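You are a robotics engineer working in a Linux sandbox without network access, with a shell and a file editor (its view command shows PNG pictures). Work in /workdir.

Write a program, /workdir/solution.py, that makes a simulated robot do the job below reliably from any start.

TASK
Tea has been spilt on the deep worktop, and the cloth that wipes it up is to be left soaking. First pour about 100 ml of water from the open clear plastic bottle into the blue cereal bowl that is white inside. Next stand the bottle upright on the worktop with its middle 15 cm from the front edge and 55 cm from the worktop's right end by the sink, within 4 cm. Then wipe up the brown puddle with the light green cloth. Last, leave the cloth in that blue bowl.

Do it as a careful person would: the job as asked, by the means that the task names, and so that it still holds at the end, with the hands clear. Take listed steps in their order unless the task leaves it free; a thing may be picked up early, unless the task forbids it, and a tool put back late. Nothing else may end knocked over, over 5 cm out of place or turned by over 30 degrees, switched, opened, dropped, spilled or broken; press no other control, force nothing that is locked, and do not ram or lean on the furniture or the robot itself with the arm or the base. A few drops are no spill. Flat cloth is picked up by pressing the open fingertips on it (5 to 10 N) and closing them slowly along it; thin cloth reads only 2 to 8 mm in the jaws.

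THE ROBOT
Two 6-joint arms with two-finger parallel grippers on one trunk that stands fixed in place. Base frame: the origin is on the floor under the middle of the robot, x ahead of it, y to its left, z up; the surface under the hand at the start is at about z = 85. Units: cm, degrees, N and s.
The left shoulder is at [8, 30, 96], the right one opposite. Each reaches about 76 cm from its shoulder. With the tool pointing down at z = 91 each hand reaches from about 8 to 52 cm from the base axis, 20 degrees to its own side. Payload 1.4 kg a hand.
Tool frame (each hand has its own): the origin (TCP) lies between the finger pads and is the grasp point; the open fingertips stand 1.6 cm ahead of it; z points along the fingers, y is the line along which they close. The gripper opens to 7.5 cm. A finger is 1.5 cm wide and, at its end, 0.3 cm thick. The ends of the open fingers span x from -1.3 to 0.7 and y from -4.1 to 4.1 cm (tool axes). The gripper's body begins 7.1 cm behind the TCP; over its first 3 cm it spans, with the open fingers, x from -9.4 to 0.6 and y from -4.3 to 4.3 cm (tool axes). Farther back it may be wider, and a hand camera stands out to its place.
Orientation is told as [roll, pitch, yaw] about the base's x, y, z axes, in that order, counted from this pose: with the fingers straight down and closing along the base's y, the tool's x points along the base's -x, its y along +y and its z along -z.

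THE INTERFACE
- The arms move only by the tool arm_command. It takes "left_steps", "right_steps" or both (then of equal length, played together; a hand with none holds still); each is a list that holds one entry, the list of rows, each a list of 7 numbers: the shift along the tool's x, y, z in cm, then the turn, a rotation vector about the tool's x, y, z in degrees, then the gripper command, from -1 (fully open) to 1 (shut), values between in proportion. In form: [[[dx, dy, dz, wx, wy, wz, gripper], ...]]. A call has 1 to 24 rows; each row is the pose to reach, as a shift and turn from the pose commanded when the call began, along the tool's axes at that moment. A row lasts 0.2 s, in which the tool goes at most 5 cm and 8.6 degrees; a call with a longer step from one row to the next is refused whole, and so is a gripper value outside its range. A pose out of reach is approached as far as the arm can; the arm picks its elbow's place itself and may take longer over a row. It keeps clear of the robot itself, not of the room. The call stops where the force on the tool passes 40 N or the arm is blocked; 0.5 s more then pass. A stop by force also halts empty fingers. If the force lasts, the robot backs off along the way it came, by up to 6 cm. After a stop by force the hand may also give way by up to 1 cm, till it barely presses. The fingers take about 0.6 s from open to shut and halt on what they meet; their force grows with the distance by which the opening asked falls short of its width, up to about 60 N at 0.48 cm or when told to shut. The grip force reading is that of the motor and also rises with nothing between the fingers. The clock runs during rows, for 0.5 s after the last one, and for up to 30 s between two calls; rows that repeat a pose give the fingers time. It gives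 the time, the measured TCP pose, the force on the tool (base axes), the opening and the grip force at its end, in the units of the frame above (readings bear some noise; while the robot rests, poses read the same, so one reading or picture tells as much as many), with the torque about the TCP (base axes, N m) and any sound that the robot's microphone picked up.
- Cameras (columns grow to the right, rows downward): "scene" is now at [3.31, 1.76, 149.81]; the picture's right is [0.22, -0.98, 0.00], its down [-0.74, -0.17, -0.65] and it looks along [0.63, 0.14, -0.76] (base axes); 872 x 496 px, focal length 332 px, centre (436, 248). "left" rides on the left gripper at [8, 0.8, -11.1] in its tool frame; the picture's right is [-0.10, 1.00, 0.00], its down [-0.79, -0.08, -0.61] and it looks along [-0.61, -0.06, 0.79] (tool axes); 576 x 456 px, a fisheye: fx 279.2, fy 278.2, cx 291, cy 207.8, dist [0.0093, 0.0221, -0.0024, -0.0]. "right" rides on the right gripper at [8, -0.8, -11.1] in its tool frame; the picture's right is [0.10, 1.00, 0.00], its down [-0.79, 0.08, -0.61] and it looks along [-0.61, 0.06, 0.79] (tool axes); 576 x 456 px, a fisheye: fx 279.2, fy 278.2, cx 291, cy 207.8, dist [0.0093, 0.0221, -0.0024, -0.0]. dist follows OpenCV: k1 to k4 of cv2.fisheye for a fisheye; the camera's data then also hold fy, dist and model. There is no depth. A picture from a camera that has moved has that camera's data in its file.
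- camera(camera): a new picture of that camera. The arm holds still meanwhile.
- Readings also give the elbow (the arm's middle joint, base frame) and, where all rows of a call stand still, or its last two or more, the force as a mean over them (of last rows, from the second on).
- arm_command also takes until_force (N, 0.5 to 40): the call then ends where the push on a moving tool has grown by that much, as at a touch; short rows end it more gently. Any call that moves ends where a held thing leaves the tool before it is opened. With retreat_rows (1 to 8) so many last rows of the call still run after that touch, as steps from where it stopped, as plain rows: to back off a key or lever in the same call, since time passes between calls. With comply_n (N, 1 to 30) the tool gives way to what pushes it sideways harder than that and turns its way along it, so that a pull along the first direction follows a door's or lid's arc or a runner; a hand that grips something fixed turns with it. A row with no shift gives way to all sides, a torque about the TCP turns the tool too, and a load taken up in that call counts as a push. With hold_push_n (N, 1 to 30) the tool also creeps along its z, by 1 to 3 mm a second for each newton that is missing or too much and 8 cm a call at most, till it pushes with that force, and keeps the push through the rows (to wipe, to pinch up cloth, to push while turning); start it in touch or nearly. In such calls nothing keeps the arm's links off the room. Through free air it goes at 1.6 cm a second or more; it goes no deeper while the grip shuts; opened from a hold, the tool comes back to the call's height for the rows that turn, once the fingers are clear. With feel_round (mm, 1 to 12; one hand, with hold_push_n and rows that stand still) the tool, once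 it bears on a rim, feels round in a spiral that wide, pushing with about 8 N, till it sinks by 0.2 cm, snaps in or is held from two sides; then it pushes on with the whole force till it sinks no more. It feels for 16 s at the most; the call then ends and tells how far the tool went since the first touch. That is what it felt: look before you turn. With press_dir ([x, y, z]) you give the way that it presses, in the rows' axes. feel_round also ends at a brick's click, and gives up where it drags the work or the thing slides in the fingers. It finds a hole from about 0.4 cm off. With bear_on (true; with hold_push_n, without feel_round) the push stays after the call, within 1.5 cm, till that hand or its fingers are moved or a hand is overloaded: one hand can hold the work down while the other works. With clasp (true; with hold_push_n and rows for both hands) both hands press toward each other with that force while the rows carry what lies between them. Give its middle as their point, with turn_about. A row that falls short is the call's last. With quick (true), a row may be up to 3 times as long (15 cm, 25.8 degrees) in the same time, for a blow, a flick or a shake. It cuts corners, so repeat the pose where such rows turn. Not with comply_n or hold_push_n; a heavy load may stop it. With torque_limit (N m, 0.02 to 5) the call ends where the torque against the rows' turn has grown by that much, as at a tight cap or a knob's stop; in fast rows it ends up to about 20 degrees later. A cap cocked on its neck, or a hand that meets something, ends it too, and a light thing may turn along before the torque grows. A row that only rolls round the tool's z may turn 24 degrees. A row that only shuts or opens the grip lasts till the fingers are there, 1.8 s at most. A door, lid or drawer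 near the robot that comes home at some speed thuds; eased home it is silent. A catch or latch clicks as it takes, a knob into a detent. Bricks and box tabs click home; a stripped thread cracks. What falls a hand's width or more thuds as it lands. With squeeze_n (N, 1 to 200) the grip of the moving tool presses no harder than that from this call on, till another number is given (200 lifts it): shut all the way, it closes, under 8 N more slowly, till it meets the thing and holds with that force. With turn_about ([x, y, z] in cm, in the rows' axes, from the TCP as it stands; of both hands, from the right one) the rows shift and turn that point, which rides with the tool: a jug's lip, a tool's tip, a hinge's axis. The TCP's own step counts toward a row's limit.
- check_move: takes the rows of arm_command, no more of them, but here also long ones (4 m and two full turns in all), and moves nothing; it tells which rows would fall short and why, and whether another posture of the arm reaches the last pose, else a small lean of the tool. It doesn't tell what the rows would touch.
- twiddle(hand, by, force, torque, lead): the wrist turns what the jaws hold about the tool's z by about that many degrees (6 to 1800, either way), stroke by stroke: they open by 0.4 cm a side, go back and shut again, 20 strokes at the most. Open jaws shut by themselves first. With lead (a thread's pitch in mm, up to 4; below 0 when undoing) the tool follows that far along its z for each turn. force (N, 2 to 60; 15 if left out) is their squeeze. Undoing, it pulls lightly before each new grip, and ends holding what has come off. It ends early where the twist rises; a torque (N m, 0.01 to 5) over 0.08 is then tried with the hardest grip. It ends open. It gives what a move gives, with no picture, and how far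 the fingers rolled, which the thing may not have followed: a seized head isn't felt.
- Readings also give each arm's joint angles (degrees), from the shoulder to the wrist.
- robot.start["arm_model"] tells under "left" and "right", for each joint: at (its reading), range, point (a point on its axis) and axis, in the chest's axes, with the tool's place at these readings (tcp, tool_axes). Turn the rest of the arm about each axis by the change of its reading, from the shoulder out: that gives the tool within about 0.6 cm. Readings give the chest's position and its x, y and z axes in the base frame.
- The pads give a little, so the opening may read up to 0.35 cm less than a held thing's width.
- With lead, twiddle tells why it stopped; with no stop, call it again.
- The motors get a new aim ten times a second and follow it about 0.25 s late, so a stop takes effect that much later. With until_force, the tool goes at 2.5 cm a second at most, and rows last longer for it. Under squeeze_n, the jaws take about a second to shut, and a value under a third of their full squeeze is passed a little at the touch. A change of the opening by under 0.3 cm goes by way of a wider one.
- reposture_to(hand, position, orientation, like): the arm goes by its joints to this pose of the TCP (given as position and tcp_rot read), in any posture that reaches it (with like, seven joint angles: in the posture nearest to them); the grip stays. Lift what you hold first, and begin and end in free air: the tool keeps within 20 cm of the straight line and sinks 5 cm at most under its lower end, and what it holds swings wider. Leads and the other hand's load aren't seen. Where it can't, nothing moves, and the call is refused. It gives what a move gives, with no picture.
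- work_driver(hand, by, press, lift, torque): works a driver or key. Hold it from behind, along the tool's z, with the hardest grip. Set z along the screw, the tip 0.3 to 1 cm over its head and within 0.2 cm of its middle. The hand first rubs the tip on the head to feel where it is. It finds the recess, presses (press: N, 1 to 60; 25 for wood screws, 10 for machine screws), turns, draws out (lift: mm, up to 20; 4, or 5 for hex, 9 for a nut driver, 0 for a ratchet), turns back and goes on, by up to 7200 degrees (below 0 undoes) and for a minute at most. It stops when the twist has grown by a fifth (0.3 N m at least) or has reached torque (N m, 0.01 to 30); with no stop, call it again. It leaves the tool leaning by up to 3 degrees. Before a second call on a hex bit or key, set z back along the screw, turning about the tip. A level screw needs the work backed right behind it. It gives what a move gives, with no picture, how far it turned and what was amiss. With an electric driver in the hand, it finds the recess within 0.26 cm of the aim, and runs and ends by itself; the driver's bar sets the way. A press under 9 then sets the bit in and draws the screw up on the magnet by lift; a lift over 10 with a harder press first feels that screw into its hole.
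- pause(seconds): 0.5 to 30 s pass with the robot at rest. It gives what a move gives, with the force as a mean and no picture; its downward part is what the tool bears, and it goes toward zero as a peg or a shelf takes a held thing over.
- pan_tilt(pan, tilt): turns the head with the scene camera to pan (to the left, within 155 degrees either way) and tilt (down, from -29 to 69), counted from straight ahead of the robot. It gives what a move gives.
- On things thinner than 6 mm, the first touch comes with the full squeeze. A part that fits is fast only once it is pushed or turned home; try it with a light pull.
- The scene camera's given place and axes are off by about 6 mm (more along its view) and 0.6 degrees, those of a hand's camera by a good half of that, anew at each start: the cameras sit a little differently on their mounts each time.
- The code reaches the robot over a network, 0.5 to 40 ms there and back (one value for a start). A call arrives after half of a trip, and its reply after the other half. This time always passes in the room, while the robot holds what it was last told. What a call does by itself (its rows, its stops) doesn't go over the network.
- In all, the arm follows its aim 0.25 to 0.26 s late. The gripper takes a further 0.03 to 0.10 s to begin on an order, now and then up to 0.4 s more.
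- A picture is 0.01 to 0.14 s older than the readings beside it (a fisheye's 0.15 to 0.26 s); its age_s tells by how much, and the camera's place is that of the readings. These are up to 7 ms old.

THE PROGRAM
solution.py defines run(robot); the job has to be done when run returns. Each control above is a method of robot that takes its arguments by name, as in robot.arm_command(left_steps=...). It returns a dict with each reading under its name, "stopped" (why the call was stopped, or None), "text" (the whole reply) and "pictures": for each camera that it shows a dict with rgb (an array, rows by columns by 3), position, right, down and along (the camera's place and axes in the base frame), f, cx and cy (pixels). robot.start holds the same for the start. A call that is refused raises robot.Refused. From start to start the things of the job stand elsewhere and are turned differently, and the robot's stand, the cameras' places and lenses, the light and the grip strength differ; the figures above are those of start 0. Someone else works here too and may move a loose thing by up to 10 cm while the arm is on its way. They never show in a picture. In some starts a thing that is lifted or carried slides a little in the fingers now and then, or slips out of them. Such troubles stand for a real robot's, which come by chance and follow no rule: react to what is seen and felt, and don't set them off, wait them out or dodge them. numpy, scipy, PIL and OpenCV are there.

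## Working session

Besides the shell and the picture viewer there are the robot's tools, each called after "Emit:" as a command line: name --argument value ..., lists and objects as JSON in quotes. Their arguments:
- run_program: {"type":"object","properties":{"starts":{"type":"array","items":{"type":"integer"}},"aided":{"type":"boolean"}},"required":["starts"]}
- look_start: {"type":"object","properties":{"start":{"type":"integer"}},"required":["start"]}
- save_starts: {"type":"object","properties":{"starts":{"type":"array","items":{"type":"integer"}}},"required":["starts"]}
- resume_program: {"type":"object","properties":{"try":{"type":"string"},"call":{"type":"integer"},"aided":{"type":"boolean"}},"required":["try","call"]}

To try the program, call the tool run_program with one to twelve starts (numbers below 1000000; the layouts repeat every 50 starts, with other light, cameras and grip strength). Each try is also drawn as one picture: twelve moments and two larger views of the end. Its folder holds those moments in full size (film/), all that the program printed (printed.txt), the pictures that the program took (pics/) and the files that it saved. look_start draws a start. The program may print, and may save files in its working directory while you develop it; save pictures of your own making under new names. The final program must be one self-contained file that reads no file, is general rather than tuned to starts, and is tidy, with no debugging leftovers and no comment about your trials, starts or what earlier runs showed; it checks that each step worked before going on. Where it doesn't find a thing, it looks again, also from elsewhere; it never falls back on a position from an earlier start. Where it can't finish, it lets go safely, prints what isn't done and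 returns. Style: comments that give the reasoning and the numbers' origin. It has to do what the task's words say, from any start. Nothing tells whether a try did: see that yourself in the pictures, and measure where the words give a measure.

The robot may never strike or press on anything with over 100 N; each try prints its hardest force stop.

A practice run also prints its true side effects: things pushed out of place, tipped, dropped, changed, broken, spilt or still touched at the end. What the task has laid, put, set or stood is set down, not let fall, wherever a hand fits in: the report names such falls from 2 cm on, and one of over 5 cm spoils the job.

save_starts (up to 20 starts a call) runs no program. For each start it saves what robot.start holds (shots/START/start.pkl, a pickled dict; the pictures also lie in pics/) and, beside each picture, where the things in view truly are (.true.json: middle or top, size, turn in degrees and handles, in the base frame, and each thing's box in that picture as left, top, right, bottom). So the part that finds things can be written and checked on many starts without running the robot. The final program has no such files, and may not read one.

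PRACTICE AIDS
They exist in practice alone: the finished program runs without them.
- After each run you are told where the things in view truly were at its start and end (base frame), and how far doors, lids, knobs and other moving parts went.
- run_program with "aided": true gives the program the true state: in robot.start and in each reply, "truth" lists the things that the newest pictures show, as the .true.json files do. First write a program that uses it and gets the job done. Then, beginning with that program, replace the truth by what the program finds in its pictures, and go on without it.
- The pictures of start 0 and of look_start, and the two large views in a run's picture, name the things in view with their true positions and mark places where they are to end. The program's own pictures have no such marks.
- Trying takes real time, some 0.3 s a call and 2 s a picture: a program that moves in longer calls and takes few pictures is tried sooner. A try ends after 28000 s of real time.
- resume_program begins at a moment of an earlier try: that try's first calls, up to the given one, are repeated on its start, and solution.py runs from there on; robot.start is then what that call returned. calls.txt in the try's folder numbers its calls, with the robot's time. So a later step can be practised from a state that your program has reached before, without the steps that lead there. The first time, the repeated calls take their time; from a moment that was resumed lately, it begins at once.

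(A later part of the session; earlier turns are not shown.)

```bash
cd /workdir && cat dev/p1_vision.py
```

```text
"""Pours 100 ml of water into the blue bowl, stands the bottle on its place, wipes up the tea
and leaves the cloth soaking in the bowl.

The head camera finds the things and judges each result. The right hand works the bottle and the
left hand the cloth; each first learns from its own camera how far it truly is from its readings.
Units are cm, degrees, N, s and ml; places are in the base frame.
"""
from collections import namedtuple
from itertools import cycle

import cv2
import numpy as np
from scipy.optimize import least_squares
from scipy.spatial import KDTree
from scipy.spatial.transform import Rotation

# From the task.
TOP = 85.0
DOSE = 100.0
FROM_FRONT, FROM_END = 15.0, 55.0

# The bottle as measured, heights from its foot: a white label with a blue band at its lower edge
# and a blue line at its upper edge, and a blue ring on the neck. It holds about 420 ml.
BOTTLE_R = 3.2
LABEL_LOW, LABEL_HIGH = 6.0, 11.1
RING_Z, RING_R = 19.8, 1.5
BOTTLE_WEIGHT = 4.3

# The bowl as measured: its rim and its flat floor, from which the wall rises at 45 degrees.
RIM_R, RIM_Z = 7.5, 6.8
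FLOOR_R, FLOOR_Z = 3.6, 0.95

# Half the thickness of the folded cloth.
CLOTH_Z = 1.3

UP = np.array([0.0, 0.0, 1.0])
FINGERS_DOWN = np.diag([-1.0, 1.0, -1.0])


class Setback(Exception):
    """A step did not work. The hand lets go safely and the step begins again."""


# ---------------------------------------------------------------------------------------------
# Geometry
# ---------------------------------------------------------------------------------------------

def length(v):
    return np.linalg.norm(v, axis=-1)


def unit(v):
    return v / np.linalg.norm(v, axis=-1, keepdims=True)


def gaps(places, others):
    """How far each place is from the nearest of the others."""
    return KDTree(others).query(places)[0]


def turn(vector):
    """The matrix of a rotation vector given in degrees."""
    return cv2.Rodrigues(np.radians(np.asarray(vector, float)))[0]


def turn_vector(matrix):
    return np.degrees(Rotation.from_matrix(matrix).as_rotvec())


def heading(yaw):
    return turn(yaw * UP)[:, 0]


def tool_axes(yaw, lean):
    """Fingers that close level and lean from straight down (0) toward the heading (90)."""
    return turn(yaw * UP) @ turn([0, -lean, 0]) @ FINGERS_DOWN


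def mesh(*axes):
    return np.stack(np.meshgrid(*axes, indexing="ij"), -1).reshape(-1, len(axes))


def above(place, height=0.0):
    """The points that lie so high over these places of the worktop."""
    place = np.asarray(place, float)
    return np.stack(np.broadcast_arrays(place[..., 0], place[..., 1], TOP + height), -1)


def circles(centre, radius, height, angles):
    """Points on level circles, one row for each centre, radius or height given."""
    spokes = np.column_stack([np.cos(angles), np.sin(angles)])
    places = np.asarray(centre)[..., None, :2] + np.asarray(radius)[..., None, None] * spokes
    return above(places, np.asarray(height)[..., None])


def search(score, guess, spread, samples=200, rounds=7):
    """Maximises a score of many rows at once by sampling ever closer round the best tenth."""
    rng = np.random.default_rng(0)
    best = mean = np.array(guess, float)
    cov = np.diag(np.square(spread))
    for _ in range(rounds):
        rows = rng.multivariate_normal(mean, cov, samples)
        rows[0] = best
        values = score(rows)
        elite = rows[np.argsort(-values)[:samples // 10]]
        best, mean, cov = elite[0], elite.mean(0), 0.9 * np.cov(elite.T) + 0.15 * cov
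    return best, values.max()


# ---------------------------------------------------------------------------------------------
# Pictures
# ---------------------------------------------------------------------------------------------

class View:
    """A picture with its camera. Colours are taken relative to the worktop's own, which removes
    the cast of lamp and camera, and as logarithms, so that exposure drops out of differences."""

    def __init__(self, picture, cast=None):
        self.position = np.array(picture["position"], float)
        axes = np.column_stack([picture["right"], picture["down"], picture["along"]])
        self.axes = Rotation.from_matrix(axes).as_matrix()
        self.focal = np.array([picture["f"], picture.get("fy", picture["f"])])
        self.centre = np.array([picture["cx"], picture["cy"]]) - 0.5
        self.dist = picture.get("dist")
        self.rgb = cv2.GaussianBlur(np.asarray(picture["rgb"], np.float32), (0, 0), 0.6)
        self.cast = self.worktop_colour() if cast is None else cast
        self.rgb /= self.cast
        self.red, green, blue = cv2.split(np.log(self.rgb + 10))
        self.light = np.minimum(np.minimum(self.red, green), blue)
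        # The tint is about -0.5 for tea, 0 for the worktop, 0.27 for white and over 0.6 for blue.
        self.tint = blue - self.red
        self.blue = np.clip((self.tint - 0.3) / 0.7, 0, 1)
        self.green = green - np.maximum(self.red, blue)

    def worktop_colour(self):
        """Most of the strip just ahead of the resting hands is bare; the dark parts are fingers."""
        strip = above(mesh(np.arange(42, 58), np.arange(-50, 50)))
        colours = self.sample(self.rgb, strip[self.shows(strip)])
        colours = colours[colours[:, 1] > 0.6 * np.median(colours[:, 1])]
        return np.median(colours / colours[:, 1:2], 0)

    def remount(self, mount):
        """Turns (first three numbers) and shifts (last three) the camera along its own axes."""
        self.position = self.position + self.axes @ mount[3:]
        self.axes = self.axes @ turn(mount[:3])
        return self

    def pixels(self, points):
        v = (points - self.position) @ self.axes
        if self.dist is None:
            return self.centre + self.focal * v[..., :2] / np.maximum(v[..., 2:], 1e-3)
        off_axis = length(v[..., :2]) + 1e-9
        angle = np.arctan2(off_axis, v[..., 2])
        bent = angle * np.polyval([*self.dist[::-1], 1], angle ** 2)
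        return self.centre + self.focal * v[..., :2] * (bent / off_axis)[..., None]

    def shows(self, points):
        pixels = self.pixels(points)
        return ((pixels >= 0) & (pixels < self.rgb.shape[1::-1])).all(-1)

    def sample(self, image, points):
        pixels = self.pixels(points).astype(np.float32)
        values = cv2.remap(image, pixels.reshape(-1, pixels.shape[-2], 2), None, cv2.INTER_LINEAR,
                           borderMode=cv2.BORDER_REPLICATE)
        return values.reshape(pixels.shape[:-1] + image.shape[2:])

    def rays(self, pixels):
        """For the head camera, whose lens does not distort."""
        flat = (np.reshape(pixels, (-1, 2)) - self.centre) / self.focal
        return unit(np.column_stack([flat, np.ones(len(flat))]) @ self.axes.T)


def hits(origin, rays, height):
    return origin + rays * (TOP + height - origin[2]) / rays[:, 2:]


def head_mount(views):
    """How the head camera truly sits: the mount for which features seen at several pans and
    tilts fall on the same places. They are taken to be 3 cm high, as most things here are low."""
    sift = cv2.SIFT_create(1500, contrastThreshold=0.02)
    greys = [np.clip(16 * np.sqrt(v.rgb[..., 1]), 0, 255).astype(np.uint8) for v in views]
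    features = [(v, *sift.detectAndCompute(grey, None)) for v, grey in zip(views, greys)]
    pairs = []
    for i, (a, keys_a, marks_a) in enumerate(features):
        for b, keys_b, marks_b in features[:i]:
            matches = [m for m, second in cv2.BFMatcher().knnMatch(marks_a, marks_b, k=2)
                       if m.distance < 0.8 * second.distance]
            rays_a = a.rays([keys_a[m.queryIdx].pt for m in matches])
            rays_b = b.rays([keys_b[m.trainIdx].pt for m in matches])
            points = hits(a.position, rays_a, 3)
            good = ((length(unit(points - b.position) - rays_b) < 0.04) & (rays_a[:, 2] < 0)
                    & (points[:, 0] > 42) & (points[:, 0] < 120))
            pairs.append((a, b, rays_a[good] @ a.axes, rays_b[good] @ b.axes))

    def misfit(mount):
        turned, parts = turn(mount[:3]), [0.1 * mount[:3], 0.15 * mount[3:]]
        for a, b, own_a, own_b in pairs:
            points = hits(a.position + a.axes @ mount[3:], own_a @ (a.axes @ turned).T, 3)
            seen = unit(points - b.position - b.axes @ mount[3:])
            parts.append(np.degrees(seen - own_b @ (b.axes @ turned).T).ravel())
        return np.concatenate(parts)

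    return least_squares(misfit, np.zeros(6), loss="cauchy", f_scale=0.1).x


def hand_mount(view, tcp, axes):
    """How a hand camera truly sits: the shift that puts the open fingers' edges on their dark
    outline. Each edge is given by its two ends and its outward direction, in tool axes."""
    edges = [((0.5, 4.15, 1.2), (0.5, 4.6, -1.2), (0, 1, 0)),
             ((0.5, 4.7, -1.5), (0.5, 6.2, -5), (0, 1, 0.4)),
             ((-1, 3.75, 1), (-3.2, 3.75, -2), (0, -1, 0)),
             ((0.5, 3.85, 1.45), (0.5, 4.05, 1.45), (0, 0, 1.5))]
    points = np.vstack([np.linspace(a, b, 10) * [1, k, 1] for a, b, _ in edges for k in (-1, 1)])
    out = np.vstack([np.tile(n, (10, 1)) * [1, k, 1] for _, _, n in edges for k in (-1, 1)])

    def contrast(shifts, step):
        outer, inner = (view.sample(view.red, tcp + (points + d * out - shifts[:, None]) @ axes.T)
                        for d in (step, -step))
        return np.tanh(3 * (outer - inner)).mean(1)

    shift, _ = search(lambda rows: contrast(rows, 0.2), np.zeros(3), [0.35] * 3, 300, 4)
    shift, _ = search(lambda rows: contrast(rows, 0.05), shift, [0.15] * 3, 200, 6)
    return np.r_[0, 0, 0, view.axes.T @ axes @ shift]


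def find_bottle_place(view):
    """The bottle's place, measured from the worktop's front edge and right end. Each is a line
    with bare worktop on one side and something darker on the other."""
    level = np.median(view.sample(view.light, above(mesh(np.arange(42, 58), np.arange(-70, 0)))))

    def edge(line, inward):
        def at(image, d):
            return view.sample(image, line + d * inward)
        step = np.clip((at(view.light, 0.6) - at(view.light, -0.6)) / 0.4, 0, 1.5)
        for d in (0.8, 2, 5):
            step *= (abs(at(view.light, d) - level) < 0.3) & (abs(at(view.tint, d)) < 0.12)
        return (step * view.shows(line)).mean(-1)

    fronts = mesh(np.arange(20, 55, 0.25), np.arange(-10, 10.1, 0.5))
    along = np.arange(-75.0, 10)[:, None]
    scores = [edge(above([x, 0]) + along * heading(yaw + 90), heading(yaw)) for x, yaw in fronts]
    x, yaw = fronts[np.argmax(scores)]
    back, left = heading(yaw), heading(yaw + 90)
    # Only the front 17 cm of the end stand free: behind that the sink's worktop joins on.
    corners = above([x, 0]) + np.arange(-110, -62, 0.25)[:, None] * left
    ends = edge(corners[:, None] + np.arange(4, 15, 0.5)[:, None] * back, left)
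    if max(scores) < 0.3 or ends.max() < 0.5:
        return None
    corner = np.median(corners[ends > 0.9 * ends.max()], 0)
    return (corner + FROM_FRONT * back + FROM_END * left)[:2]


def find_bowl(view):
    """The bowl's middle: a circle of the rim's size that is white within and darker without."""
    angles = np.linspace(0, 2 * np.pi, 72, endpoint=False)

    def light(centres, radius, every=1):
        return view.sample(view.light, circles(centres, radius, RIM_Z, angles[::every]))

    places = mesh(np.arange(30.0, 90), np.arange(-40.0, 35))
    inside = np.minimum(light(places, RIM_R - 1.1, 3), light(places, RIM_R - 3.6, 3) + 0.2)
    scores = np.clip((inside - light(places, RIM_R + 0.9, 3)) / 0.5, -1, 1).mean(1)
    if scores.max() < 0.75:
        return None
    fit, _ = search(lambda c: np.tanh(light(c, c[:, 2] - 0.25) - light(c, c[:, 2] + 0.25)).mean(1),
                    [*places[scores.argmax()], RIM_R], [0.4, 0.4, 0.1], 100, 8)
    return fit[:2]


def water_in(view, bowl):
    """The water in the bowl, from how far up the wall its edge stands; 0 if none shows. Water
    is darker and bluer than the dry wall, a shadow darker and browner. The near wall is hidden."""
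    away = bowl - view.position[:2]
    angles = np.arctan2(away[1], away[0]) + np.radians(np.linspace(-100, 100, 60))
    depths = np.arange(0.3, 3, 0.02)

    def inward_step(image, d):
        inner, outer = (view.sample(image, circles(bowl, FLOOR_R + h, FLOOR_Z + h, angles))
                        for h in (depths - d, depths + d))
        return inner - outer

    scores = (np.tanh(-inward_step(view.red, 0.2) / 0.2).mean(1)
              * np.clip(inward_step(view.tint, 0.5).mean(1) / 0.025, 0, 1))
    if scores.max() < 0.25:
        return 0.0
    depth = depths[scores.argmax()]
    return np.pi / 3 * ((FLOOR_R + depth) ** 3 - FLOOR_R ** 3)


def bottle_surface(view, feet, axes):
    """A function that samples a picture on many supposed bottles at once, by height and by the
    way round from the side facing the camera (0) to the outline (-1, 1)."""
    toward = view.position - feet
    toward -= axes * (toward * axes).sum(-1, keepdims=True)
    to_outline = np.arccos(np.minimum(BOTTLE_R / length(toward), 1))[:, None]
    front = unit(toward)
    side = np.cross(axes, front)

    def sample(image, height, way_round, radius=BOTTLE_R):
        height, way_round, radius = map(np.ravel, np.broadcast_arrays(height, way_round, radius))
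        angle = (to_outline * way_round)[..., None]
        spokes = np.cos(angle) * front[:, None] + np.sin(angle) * side[:, None]
        return view.sample(image, feet[:, None] + height[:, None] * axes[:, None]
                           + radius[:, None] * spokes)

    return sample


def bottle_likeness(view, places):
    """0 to 1 for a bottle standing at each place: it needs ring, label, band and grey body."""
    on = bottle_surface(view, above(places), np.tile(UP, (len(places), 1)))
    arc, low = np.linspace(-0.7, 0.7, 7), [[1.5], [3], [4.5]]

    def share(step, full):
        return np.clip(step / full, -0.3, 1).mean(1)

    def grey(*where):
        return np.clip(1.5 - abs(on(view.tint, *where) - 0.27) / 0.14, 0, 1).mean(1)

    ring = share(np.minimum(on(view.tint, RING_Z, 1.6 * arc, RING_R), 1)
                 - np.maximum(on(view.tint, RING_Z - 0.5, 1.6 * arc, RING_R + 0.8), 0.27), 0.3)
    label = share(np.maximum(on(view.light, 10.2, arc), on(view.light, 8.6, arc))
                  - np.maximum(on(view.light, 4.5, arc), on(view.light, 16.5, 0.6 * arc)), 0.4)
    band = share(on(view.tint, LABEL_LOW + 0.3, arc)
                 - np.maximum(on(view.tint, LABEL_LOW - 1, arc), 0.2), 0.2)
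    body = grey(low + [[12.5], [15.5]], arc) - 0.5 * grey(low, [-1, 1], BOTTLE_R + 1)
    return np.prod(np.clip([ring, label, band, body], 0, 1), 0) ** 0.25


def find_bottle(view):
    """The standing bottle's middle. Every blue spot in the picture is tried as its neck ring."""
    spots = hits(view.position, view.rays(np.argwhere(view.blue > 0.25)[:, ::-1]), RING_Z)[:, :2]
    spots = spots[(abs(spots - [60, -15]) < [35, 50]).all(1)]
    if not len(spots):
        return None
    spots = np.unique(np.round(spots / 1.5), axis=0) * 1.5
    around = np.arange(-2, 2.1, 0.5)
    places = np.unique((spots[:, None] + mesh(around, around)).reshape(-1, 2), axis=0)
    place, score = search(lambda rows: bottle_likeness(view, rows),
                          places[bottle_likeness(view, places).argmax()], [0.3, 0.3], 60, 4)
    return place if score > 0.36 else None


def label_match(view, feet, axes, step):
    """How well the label's band, top line and two sides show as edges, probed a step apart."""
    on = bottle_surface(view, feet, axes)
    arc, heights = np.linspace(-0.8, 0.8, 11), np.linspace(LABEL_LOW + 0.3, LABEL_HIGH - 0.3, 9)

    def differs(here, there):
        return np.tanh(1.5 * length(np.log((on(view.rgb, *here) + 10) / (on(view.rgb, *there) + 10))))

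    band, below = LABEL_LOW + min(step, 0.22), LABEL_LOW - step
    low = np.tanh(3 * (np.maximum(on(view.tint, band, arc), 0.3) - np.maximum(on(view.tint, below, arc), 0.3)))
    line, paper = LABEL_HIGH - 0.08, LABEL_HIGH - 0.17 - step
    darkest = np.min([on(view.red, line + d * step, arc) for d in (-0.4, 0, 0.4)], 0)
    high = (np.tanh(3 * (on(view.red, paper, arc) - darkest))
            * np.clip(0.6 + 4 * (on(view.tint, line, arc) - on(view.tint, paper - 0.2, arc)), 0.3, 1))
    sides = sum(differs((heights, k, BOTTLE_R - step), (heights, k, BOTTLE_R + step)) for k in (-1, 1))
    return (low.mean(1) + high.mean(1) + sides.mean(1) / 2) / 3


def fit_label(view, foot, axis, held=False):
    """The bottle's foot and axis in a hand camera's view, within 4 cm of those expected. A held
    bottle can slide that far along its axis, but hardly in any other way."""
    middle = (LABEL_LOW + LABEL_HIGH) / 2
    sight = foot + middle * axis - view.position
    side = unit(np.cross(axis, sight))
    ahead = np.cross(side, axis)

    def poses(rows):
        """A row holds the shifts sideways, up and along the sight, and the two leans."""
        axes = unit(axis + rows[:, 3:4] * side + rows[:, 4:5] * ahead)
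        sights = (sight + rows[:, :1] * side + rows[:, 1:2] * axis) * (1 + rows[:, 2:3] / length(sight))
        return view.position + sights - middle * axes, axes

    def fine_match(rows):
        step = max(1.5 * length(sight) / view.focal[0], 0.1)
        return label_match(view, *poses(rows), step) - length(rows[:, 3:]) ** 2

    wide, deep = (0.4, 1.5) if held else (3.2, 2.4)
    coarse = mesh(np.arange(-wide, wide + 0.1, 0.4), np.arange(-4.6, 4.7, 0.2), np.linspace(-deep, deep, 5),
                  [-0.04, 0.04], [-0.1, 0, 0.1] if held else [0])
    guesses = coarse[np.argsort(-label_match(view, *poses(coarse), 0.27))[:3]]
    best, score = max((search(fine_match, guess, [0.2, 0.1, 0.5, 0.03, 0.03], 200, 8) for guess in guesses),
                      key=lambda fit: fit[1])
    feet, axes = poses(best[None])
    return (feet[0], axes[0]) if score > 0.6 else None


# The part of the worktop that the left hand works on, in cells about as large as a pixel.
CELL = 0.25
GROUND = np.stack(np.meshgrid(np.arange(25, 95, CELL), np.arange(-40, 50, CELL), indexing="ij"), -1)


def largest_patch(mask, least_area):
    """The places of the cells in the mask's largest patch; None if that is too small."""
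    count, labels, stats, _ = cv2.connectedComponentsWithStats(mask.astype(np.uint8))
    areas = stats[1:, cv2.CC_STAT_AREA] * CELL ** 2
    return GROUND[labels == areas.argmax() + 1] if count > 1 and areas.max() > least_area else None


def find_cloth(view, height=CLOTH_Z):
    """The places that the cloth covers. Even bunched it is larger than the green of the sponge."""
    ground = above(GROUND, height)
    return largest_patch((view.sample(view.green, ground) > 0.12) & view.shows(ground), 35)


def find_puddle(view):
    """The places that the puddle covers. Crumbs have its colour, but are under 1 cm across."""
    ground = above(GROUND)
    brown = (view.sample(view.tint, ground) < -0.25) & view.shows(ground)
    return largest_patch(cv2.morphologyEx(np.uint8(brown), cv2.MORPH_OPEN, np.ones((5, 5))), 15)


def tea_left(view, puddle):
    """The places in and round the puddle that still show a third of the tea's tint."""
    near = GROUND[length(GROUND - puddle.mean(0)) < 12]
    near = near[gaps(near, puddle) < 2]
    return near[view.sample(view.tint, above(near)) < -0.15]


def hem_height(view, tcp):
    """How high the hanging cloth's lowest corner is. Seen from above, it errs on the low side."""
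    heights = np.arange(0, tcp[2] - TOP, 0.5)
    across = np.arange(-9, 9, 0.5)[:, None] * unit(np.cross(UP, tcp - view.position))
    green = view.sample(view.green, above(tcp, heights)[:, None] + across) > 0.12
    return heights[green.sum(1) > 1].min(initial=heights[-1])
```

```bash
cd /workdir && cat dev/p2_arm.py; cat dev/build.sh; cat dev/tail.py
```

```text
# ---------------------------------------------------------------------------------------------
# Arms
# ---------------------------------------------------------------------------------------------

# Where the tool truly is to be, the gripper command, and the force that the tool is to exert.
Aim = namedtuple("Aim", "position axes grip force")
OPEN, SHUT = -1.0, 1.0
NO_FORCE = np.zeros(3)


def between(a, b, count):
    """Evenly spaced aims from a (left out) to b."""
    swing = turn_vector(a.axes.T @ b.axes)
    return [Aim(a.position + k * (b.position - a.position), a.axes @ turn(k * swing),
                a.grip + k * (b.grip - a.grip), a.force + k * (b.force - a.force))
            for k in np.linspace(0, 1, int(np.ceil(count)) + 1)[1:]]


def row_count(a, b, step, swing):
    return max(length(b.position - a.position) / step, length(turn_vector(a.axes.T @ b.axes)) / swing)


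class Arm:
    """One soft arm, driven by where its tool truly is. Three things part that from the command,
    and each is kept as a set of joint angles: the slack between motors and links, which a camera
    shows; the trim by which the motors rest off their aim; and the give under a known force."""

    # Of the seven joints that are read, the third is fixed.
    JOINTS = [0, 1, 3, 4, 5, 6]
    # N cm per radian, from how far each joint gives under a known weight.
    STIFFNESS = np.array([8000, 8000, 8000, 1000, 1000, 1000])
    # The usual size of the slack. Most of the stated 2 to 6 degrees lie in the wrist's pitch.
    SLACK = np.array([0.4, 0.4, 0.5, 4.0, 1.5, 2.0])
    # An arm at rest some 8 cm from its command counts as blocked, and friction takes up to 2 of them.
    MOST_LEAD = 6.0

    def __init__(self, robot, side):
        self.robot, self.side = robot, side
        model, chest = robot.start["arm_model"][side], np.array(robot.start["chest position"])
        self.zero = np.array(model["at"])[self.JOINTS]
        self.limits = np.array(model["range"], float)[self.JOINTS] + [1, -1]
        self.limits[2, 0] = 10  # A straight elbow could flip over.
        self.pivots = np.array(model["point"])[self.JOINTS] + chest
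        self.hinges = unit(np.array(model["axis"])[self.JOINTS])
        self.zero_position = np.array(model["tcp"]) + chest
        self.zero_axes = Rotation.from_matrix(np.transpose(model["tool_axes"])).as_matrix()
        self.joints, self.slack, self.trim = self.zero, np.zeros(6), np.zeros(6)
        self.read(robot.start)
        self.aim = self.command = Aim(*self.reading, OPEN, NO_FORCE)
        view = View(robot.start["pictures"][side])
        self.cast, self.mount = view.cast, hand_mount(view, *self.reading)

    def read(self, reply):
        angles = Rotation.from_euler("xyz", reply[self.side + "_tcp_rot"], degrees=True)
        self.reading = np.array(reply[self.side + "_position"]), angles.as_matrix() @ FINGERS_DOWN
        self.joints = self.solve(*self.reading)[0]
        self.width = reply[self.side + "_gripper_width"]
        self.time = reply["time_s"]

    def forward(self, joints):
        """The tool's position and axes, and their Jacobian, in which a radian counts as 20 cm."""
        axes, shift, pivots, hinges = np.eye(3), np.zeros(3), [], []
        for pivot, hinge, angle in zip(self.pivots, self.hinges, joints - self.zero):
            pivots.append(axes @ pivot + shift)
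            hinges.append(axes @ hinge)
            axes = axes @ turn(angle * hinge)
            shift = pivots[-1] - axes @ pivot
        position, hinges = axes @ self.zero_position + shift, np.array(hinges)
        jacobian = np.vstack([np.cross(hinges, position - pivots).T, 20 * hinges.T])
        return position, axes @ self.zero_axes, jacobian

    def solve(self, position, axes):
        """The joints that come nearest to a pose, by damped least squares, and how far they miss."""
        joints = self.joints
        for _ in range(30):
            at, facing, jacobian = self.forward(joints)
            miss = np.r_[position - at, 20 * np.radians(turn_vector(axes @ facing.T))]
            if length(miss) < 0.01:
                break
            step = np.degrees(jacobian.T @ np.linalg.solve(jacobian @ jacobian.T + np.eye(6), miss))
            joints = np.clip(joints + step * min(1, 20 / abs(step).max()), *self.limits.T)
        return joints, length(miss)

    def reaches(self, position, axes):
        """With 2 degrees to spare in each motor, and the elbow bent by 32 or more: a straighter arm
        turns a light push on its joints into a hard one along its length."""
        joints, miss = self.solve(position, axes)
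        motors = joints - self.slack
        spare = np.minimum(motors - self.limits[:, 0], self.limits[:, 1] - motors)
        return miss < 0.05 and spare.min() > 2 and motors[2] > 32

    def bearing(self, place):
        return np.degrees(np.arctan2(place[1] - self.pivots[0, 1], place[0] - self.pivots[0, 0]))

    def least_lean(self, position, least=0):
        """The farther the place, the flatter the hand must lie to get there."""
        yaw = self.bearing(position)
        return next((lean for lean in range(least, 86, 2) if self.reaches(position, tool_axes(yaw, lean))), 86)

    def pose(self, slack=None):
        """The tool's true position and axes, or those that another slack would mean."""
        return self.forward(self.joints + (self.slack if slack is None else slack))[:2]

    def set_slack(self, slack):
        position, axes, _ = self.forward(self.solve(*self.aim[:2])[0] - self.slack + slack)
        self.aim, self.slack = self.aim._replace(position=position, axes=axes), slack

    def look(self):
        """The hand camera's view from its true place. Its pictures are late, so the arm rests first."""
        self.pause()
        view = View(self.robot.camera(camera=self.side)["pictures"][self.side], self.cast)
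        position, axes = self.pose()
        correction = axes @ self.reading[1].T
        view.position = position + correction @ (view.position - self.reading[0])
        view.axes = correction @ view.axes
        return view.remount(self.mount)

    def pause(self, seconds=0.5):
        self.read(self.robot.pause(seconds=seconds))

    def move(self, position=None, axes=None, grip=None, force=None, **options):
        """Goes straight to an aim; what is left out stays as it is."""
        given = (position, axes, grip, force)
        self.follow([Aim(*(old if new is None else new for old, new in zip(self.aim, given)))], **options)

    def command_for(self, aim):
        joints = self.solve(aim.position, aim.axes)[0]
        jacobian = self.forward(joints)[2][:3]
        lead = np.radians(self.trim) + jacobian.T @ aim.force / self.STIFFNESS
        lead /= max(1, length(jacobian @ lead) / self.MOST_LEAD)
        motors = np.clip(joints - self.slack + np.degrees(lead), *self.limits.T)
        return Aim(*self.forward(motors)[:2], aim.grip, aim.force)

    def follow(self, waypoints, step=3.0, swing=6.0, rows=1, **options):
        """Goes through the aims, by at most step cm, swing degrees and 2 N in a row."""
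        aims = [self.aim]
        for b in waypoints:
            a = aims[-1]
            aims += between(a, b, max(rows, row_count(a, b, step, swing) + length(b.force - a.force) / 2))
        plan = [(self.aim, self.command)]
        for aim in aims[1:]:
            # A row over 5 cm or 8.6 degrees would be refused.
            a, b = plan[-1][1], self.command_for(aim)
            plan += [(aim, command) for command in between(a, b, max(1, row_count(a, b, 4.8, 8.3)))]
        for first in range(1, len(plan), 24):
            self.send(plan[first:first + 24], options)

    def send(self, plan, options):
        origin, back = self.command.position, self.command.axes.T
        rows = [np.r_[back @ (c.position - origin), turn_vector(back @ c.axes), np.clip(c.grip, -1, 1)].tolist()
                for _, c in plan]
        reply = self.robot.arm_command(**{self.side + "_steps": [rows]}, **options)
        self.read(reply)
        self.aim, self.command = plan[-1]
        if reply["stopped"]:
            self.stay(loaded=self.aim.force[2] > 0 and "left the tool" not in reply["stopped"])
            raise Setback(reply["stopped"])

    def stay(self, loaded):
        """Rows count from the commanded pose, which after a stop is one that no reading gives.
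        So the arm is told outright to stay where it is, and to go on bearing its load if it has one."""
        self.aim = Aim(*self.pose(), self.aim.grip, self.aim.force if loaded else NO_FORCE)
        self.command = Aim(*self.reading, *self.aim[2:])
        command = self.command_for(self.aim)
        angles = Rotation.from_matrix(command.axes @ FINGERS_DOWN).as_euler("xyz", degrees=True)
        self.read(self.robot.reposture_to(hand=self.side, position=command.position.tolist(),
                                          orientation=angles.tolist(), like=np.insert(self.joints, 2, 0).tolist()))
        self.command = command

    def settle(self, tolerance):
        """Adds what the motors fall short by to their trim, till the tool is where it should be.
        Only four fifths are added, as a joint that breaks free of its friction goes a little far."""
        for _ in range(2):
            if (length(self.pose()[0] - self.aim.position) > tolerance
                    and length(self.command.position - self.reading[0]) < self.MOST_LEAD):
                short = self.solve(*self.aim[:2])[0] - self.slack - self.joints
                self.trim = np.clip(self.trim + 0.8 * short, -3, 3)
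                self.move(rows=2)


def bowl_clearance(bowl, position, axes, opening=7.5):
    """The gap between the bowl and the hand's tips, fingers, knuckles and camera."""
    half = opening / 2
    corners = np.array([[0.5, half + 0.4, 1.6], [0.5, half + 1.0, -1.5], [0.5, half + 2.5, -5],
                        [0.5, half + 3.3, -7], [0.6, 4.3, -7], [0.6, 4.3, -10],
                        [5, 2.5, -10], [10, 2.5, -10], [10, 2.5, -14]])
    points = position + np.vstack([corners, corners * [1, -1, 1]]) @ axes.T
    heights = points[:, 2] - TOP
    wall = np.interp(heights, [0, 3, RIM_Z], [4.5, 6.3, RIM_R])
    return np.hypot(np.maximum(length(points[:, :2] - bowl) - wall, 0), np.maximum(heights - RIM_Z, 0)).min()
#!/bin/sh
# build.sh [parts]  : with parts -> debug build
cd /workdir; cat dev/p1_vision.py dev/p2_arm.py dev/p3_job.py > solution.py
if [ -n "$1" ]; then cat dev/tail.py >> solution.py; echo "PARTS='$1'" >> solution.py; fi
python3 -c "import ast;ast.parse(open('solution.py').read())"


# ---- development only ----
import pickle as _pk, time as _time, builtins as _b, traceback as _tb
np.set_printoptions(precision=2,suppress=True,linewidth=200)
_out=open('out.txt','w'); _LOG=[]; _N=[3]
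def say(*a): _b.print(*a,file=_out,flush=True)
def print(*a): say('PRINT',*a); _b.print(*a)
class _Proxy:
    def __init__(s,r): s._r=r; s.start=r.start; s.Refused=r.Refused
    def __getattr__(s,name):
        def call(**kw):
            r=getattr(s._r,name)(**kw)
            _LOG.append((name,kw,{k:v for k,v in r.items() if k not in('pictures','text')}))
            if name=='camera':
                now={x['name'][:5]:(x['centre'],x.get('tilt')) for x in r.get('truth') or [] if x['name'] in _WATCH}
                say(f"  [{len(_LOG)}] pic {kw['camera']}",*[(k,*v) for k,v in now.items() if _LAST.get(k)!=v]); _LAST.update(now)
            return r
        return call
_WATCH=('water bottle','light green cloth','cereal bowl'); _LAST={}
_send=Arm.send
def _send2(s,plan,o):
    t0=_time.time()
    try: _send(s,plan,o)
    finally:
        p,R=s.pose(); a=plan[-1][0]
        say(f"[{len(_LOG)}] t={s.time:.1f}",s.side[0],'p',p,'lean %.0f'%np.degrees(np.arccos(-R[2,2])),'err',p-a.position,turn_vector(R@a.axes.T).round(1),'F',a.force[2].round(1),'w',s.width,f'{_time.time()-t0:.0f}s')
Arm.send=_send2
_ss=Arm.set_slack
def _ss2(s,x): say('  slack',s.side,x); _ss(s,x)
Arm.set_slack=_ss2
def _wrap(name,fmt=lambda r:r):
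    f=globals()[name]
    def g(*a,**k):
        r=f(*a,**k); say('   ',name,None if r is None else fmt(r)); return r
    globals()[name]=g
for _n in ('find_bottle','find_bowl','find_bottle_place','head_mount'): _wrap(_n)
_wrap('water_in',round); _wrap('hem_height'); _wrap('tea_left',lambda r:(len(r),r.mean(0) if len(r) else '')); _wrap('fit_label',lambda r:np.r_[r[0],r[1],_SC[0]])
for _n in ('find_cloth','find_puddle'): _wrap(_n,lambda r:(r.mean(0),len(r)//16))
_SC=[0]; _search=search
def search(*a,**k):
    r=_search(*a,**k); _SC.append(r[1]); _SC[0]=max(_SC[-3:]); return r
_ch=BottleWork.check_hold
def _ch2(s): _ch(s); say('  hold',*s.hold)
BottleWork.check_hold=_ch2
_run=run
def run(robot):
    try: _run(_Proxy(robot))
    except Exception: print(_tb.format_exc()[-600:])
    _pk.dump(_LOG,open('log.pkl','wb'))
```

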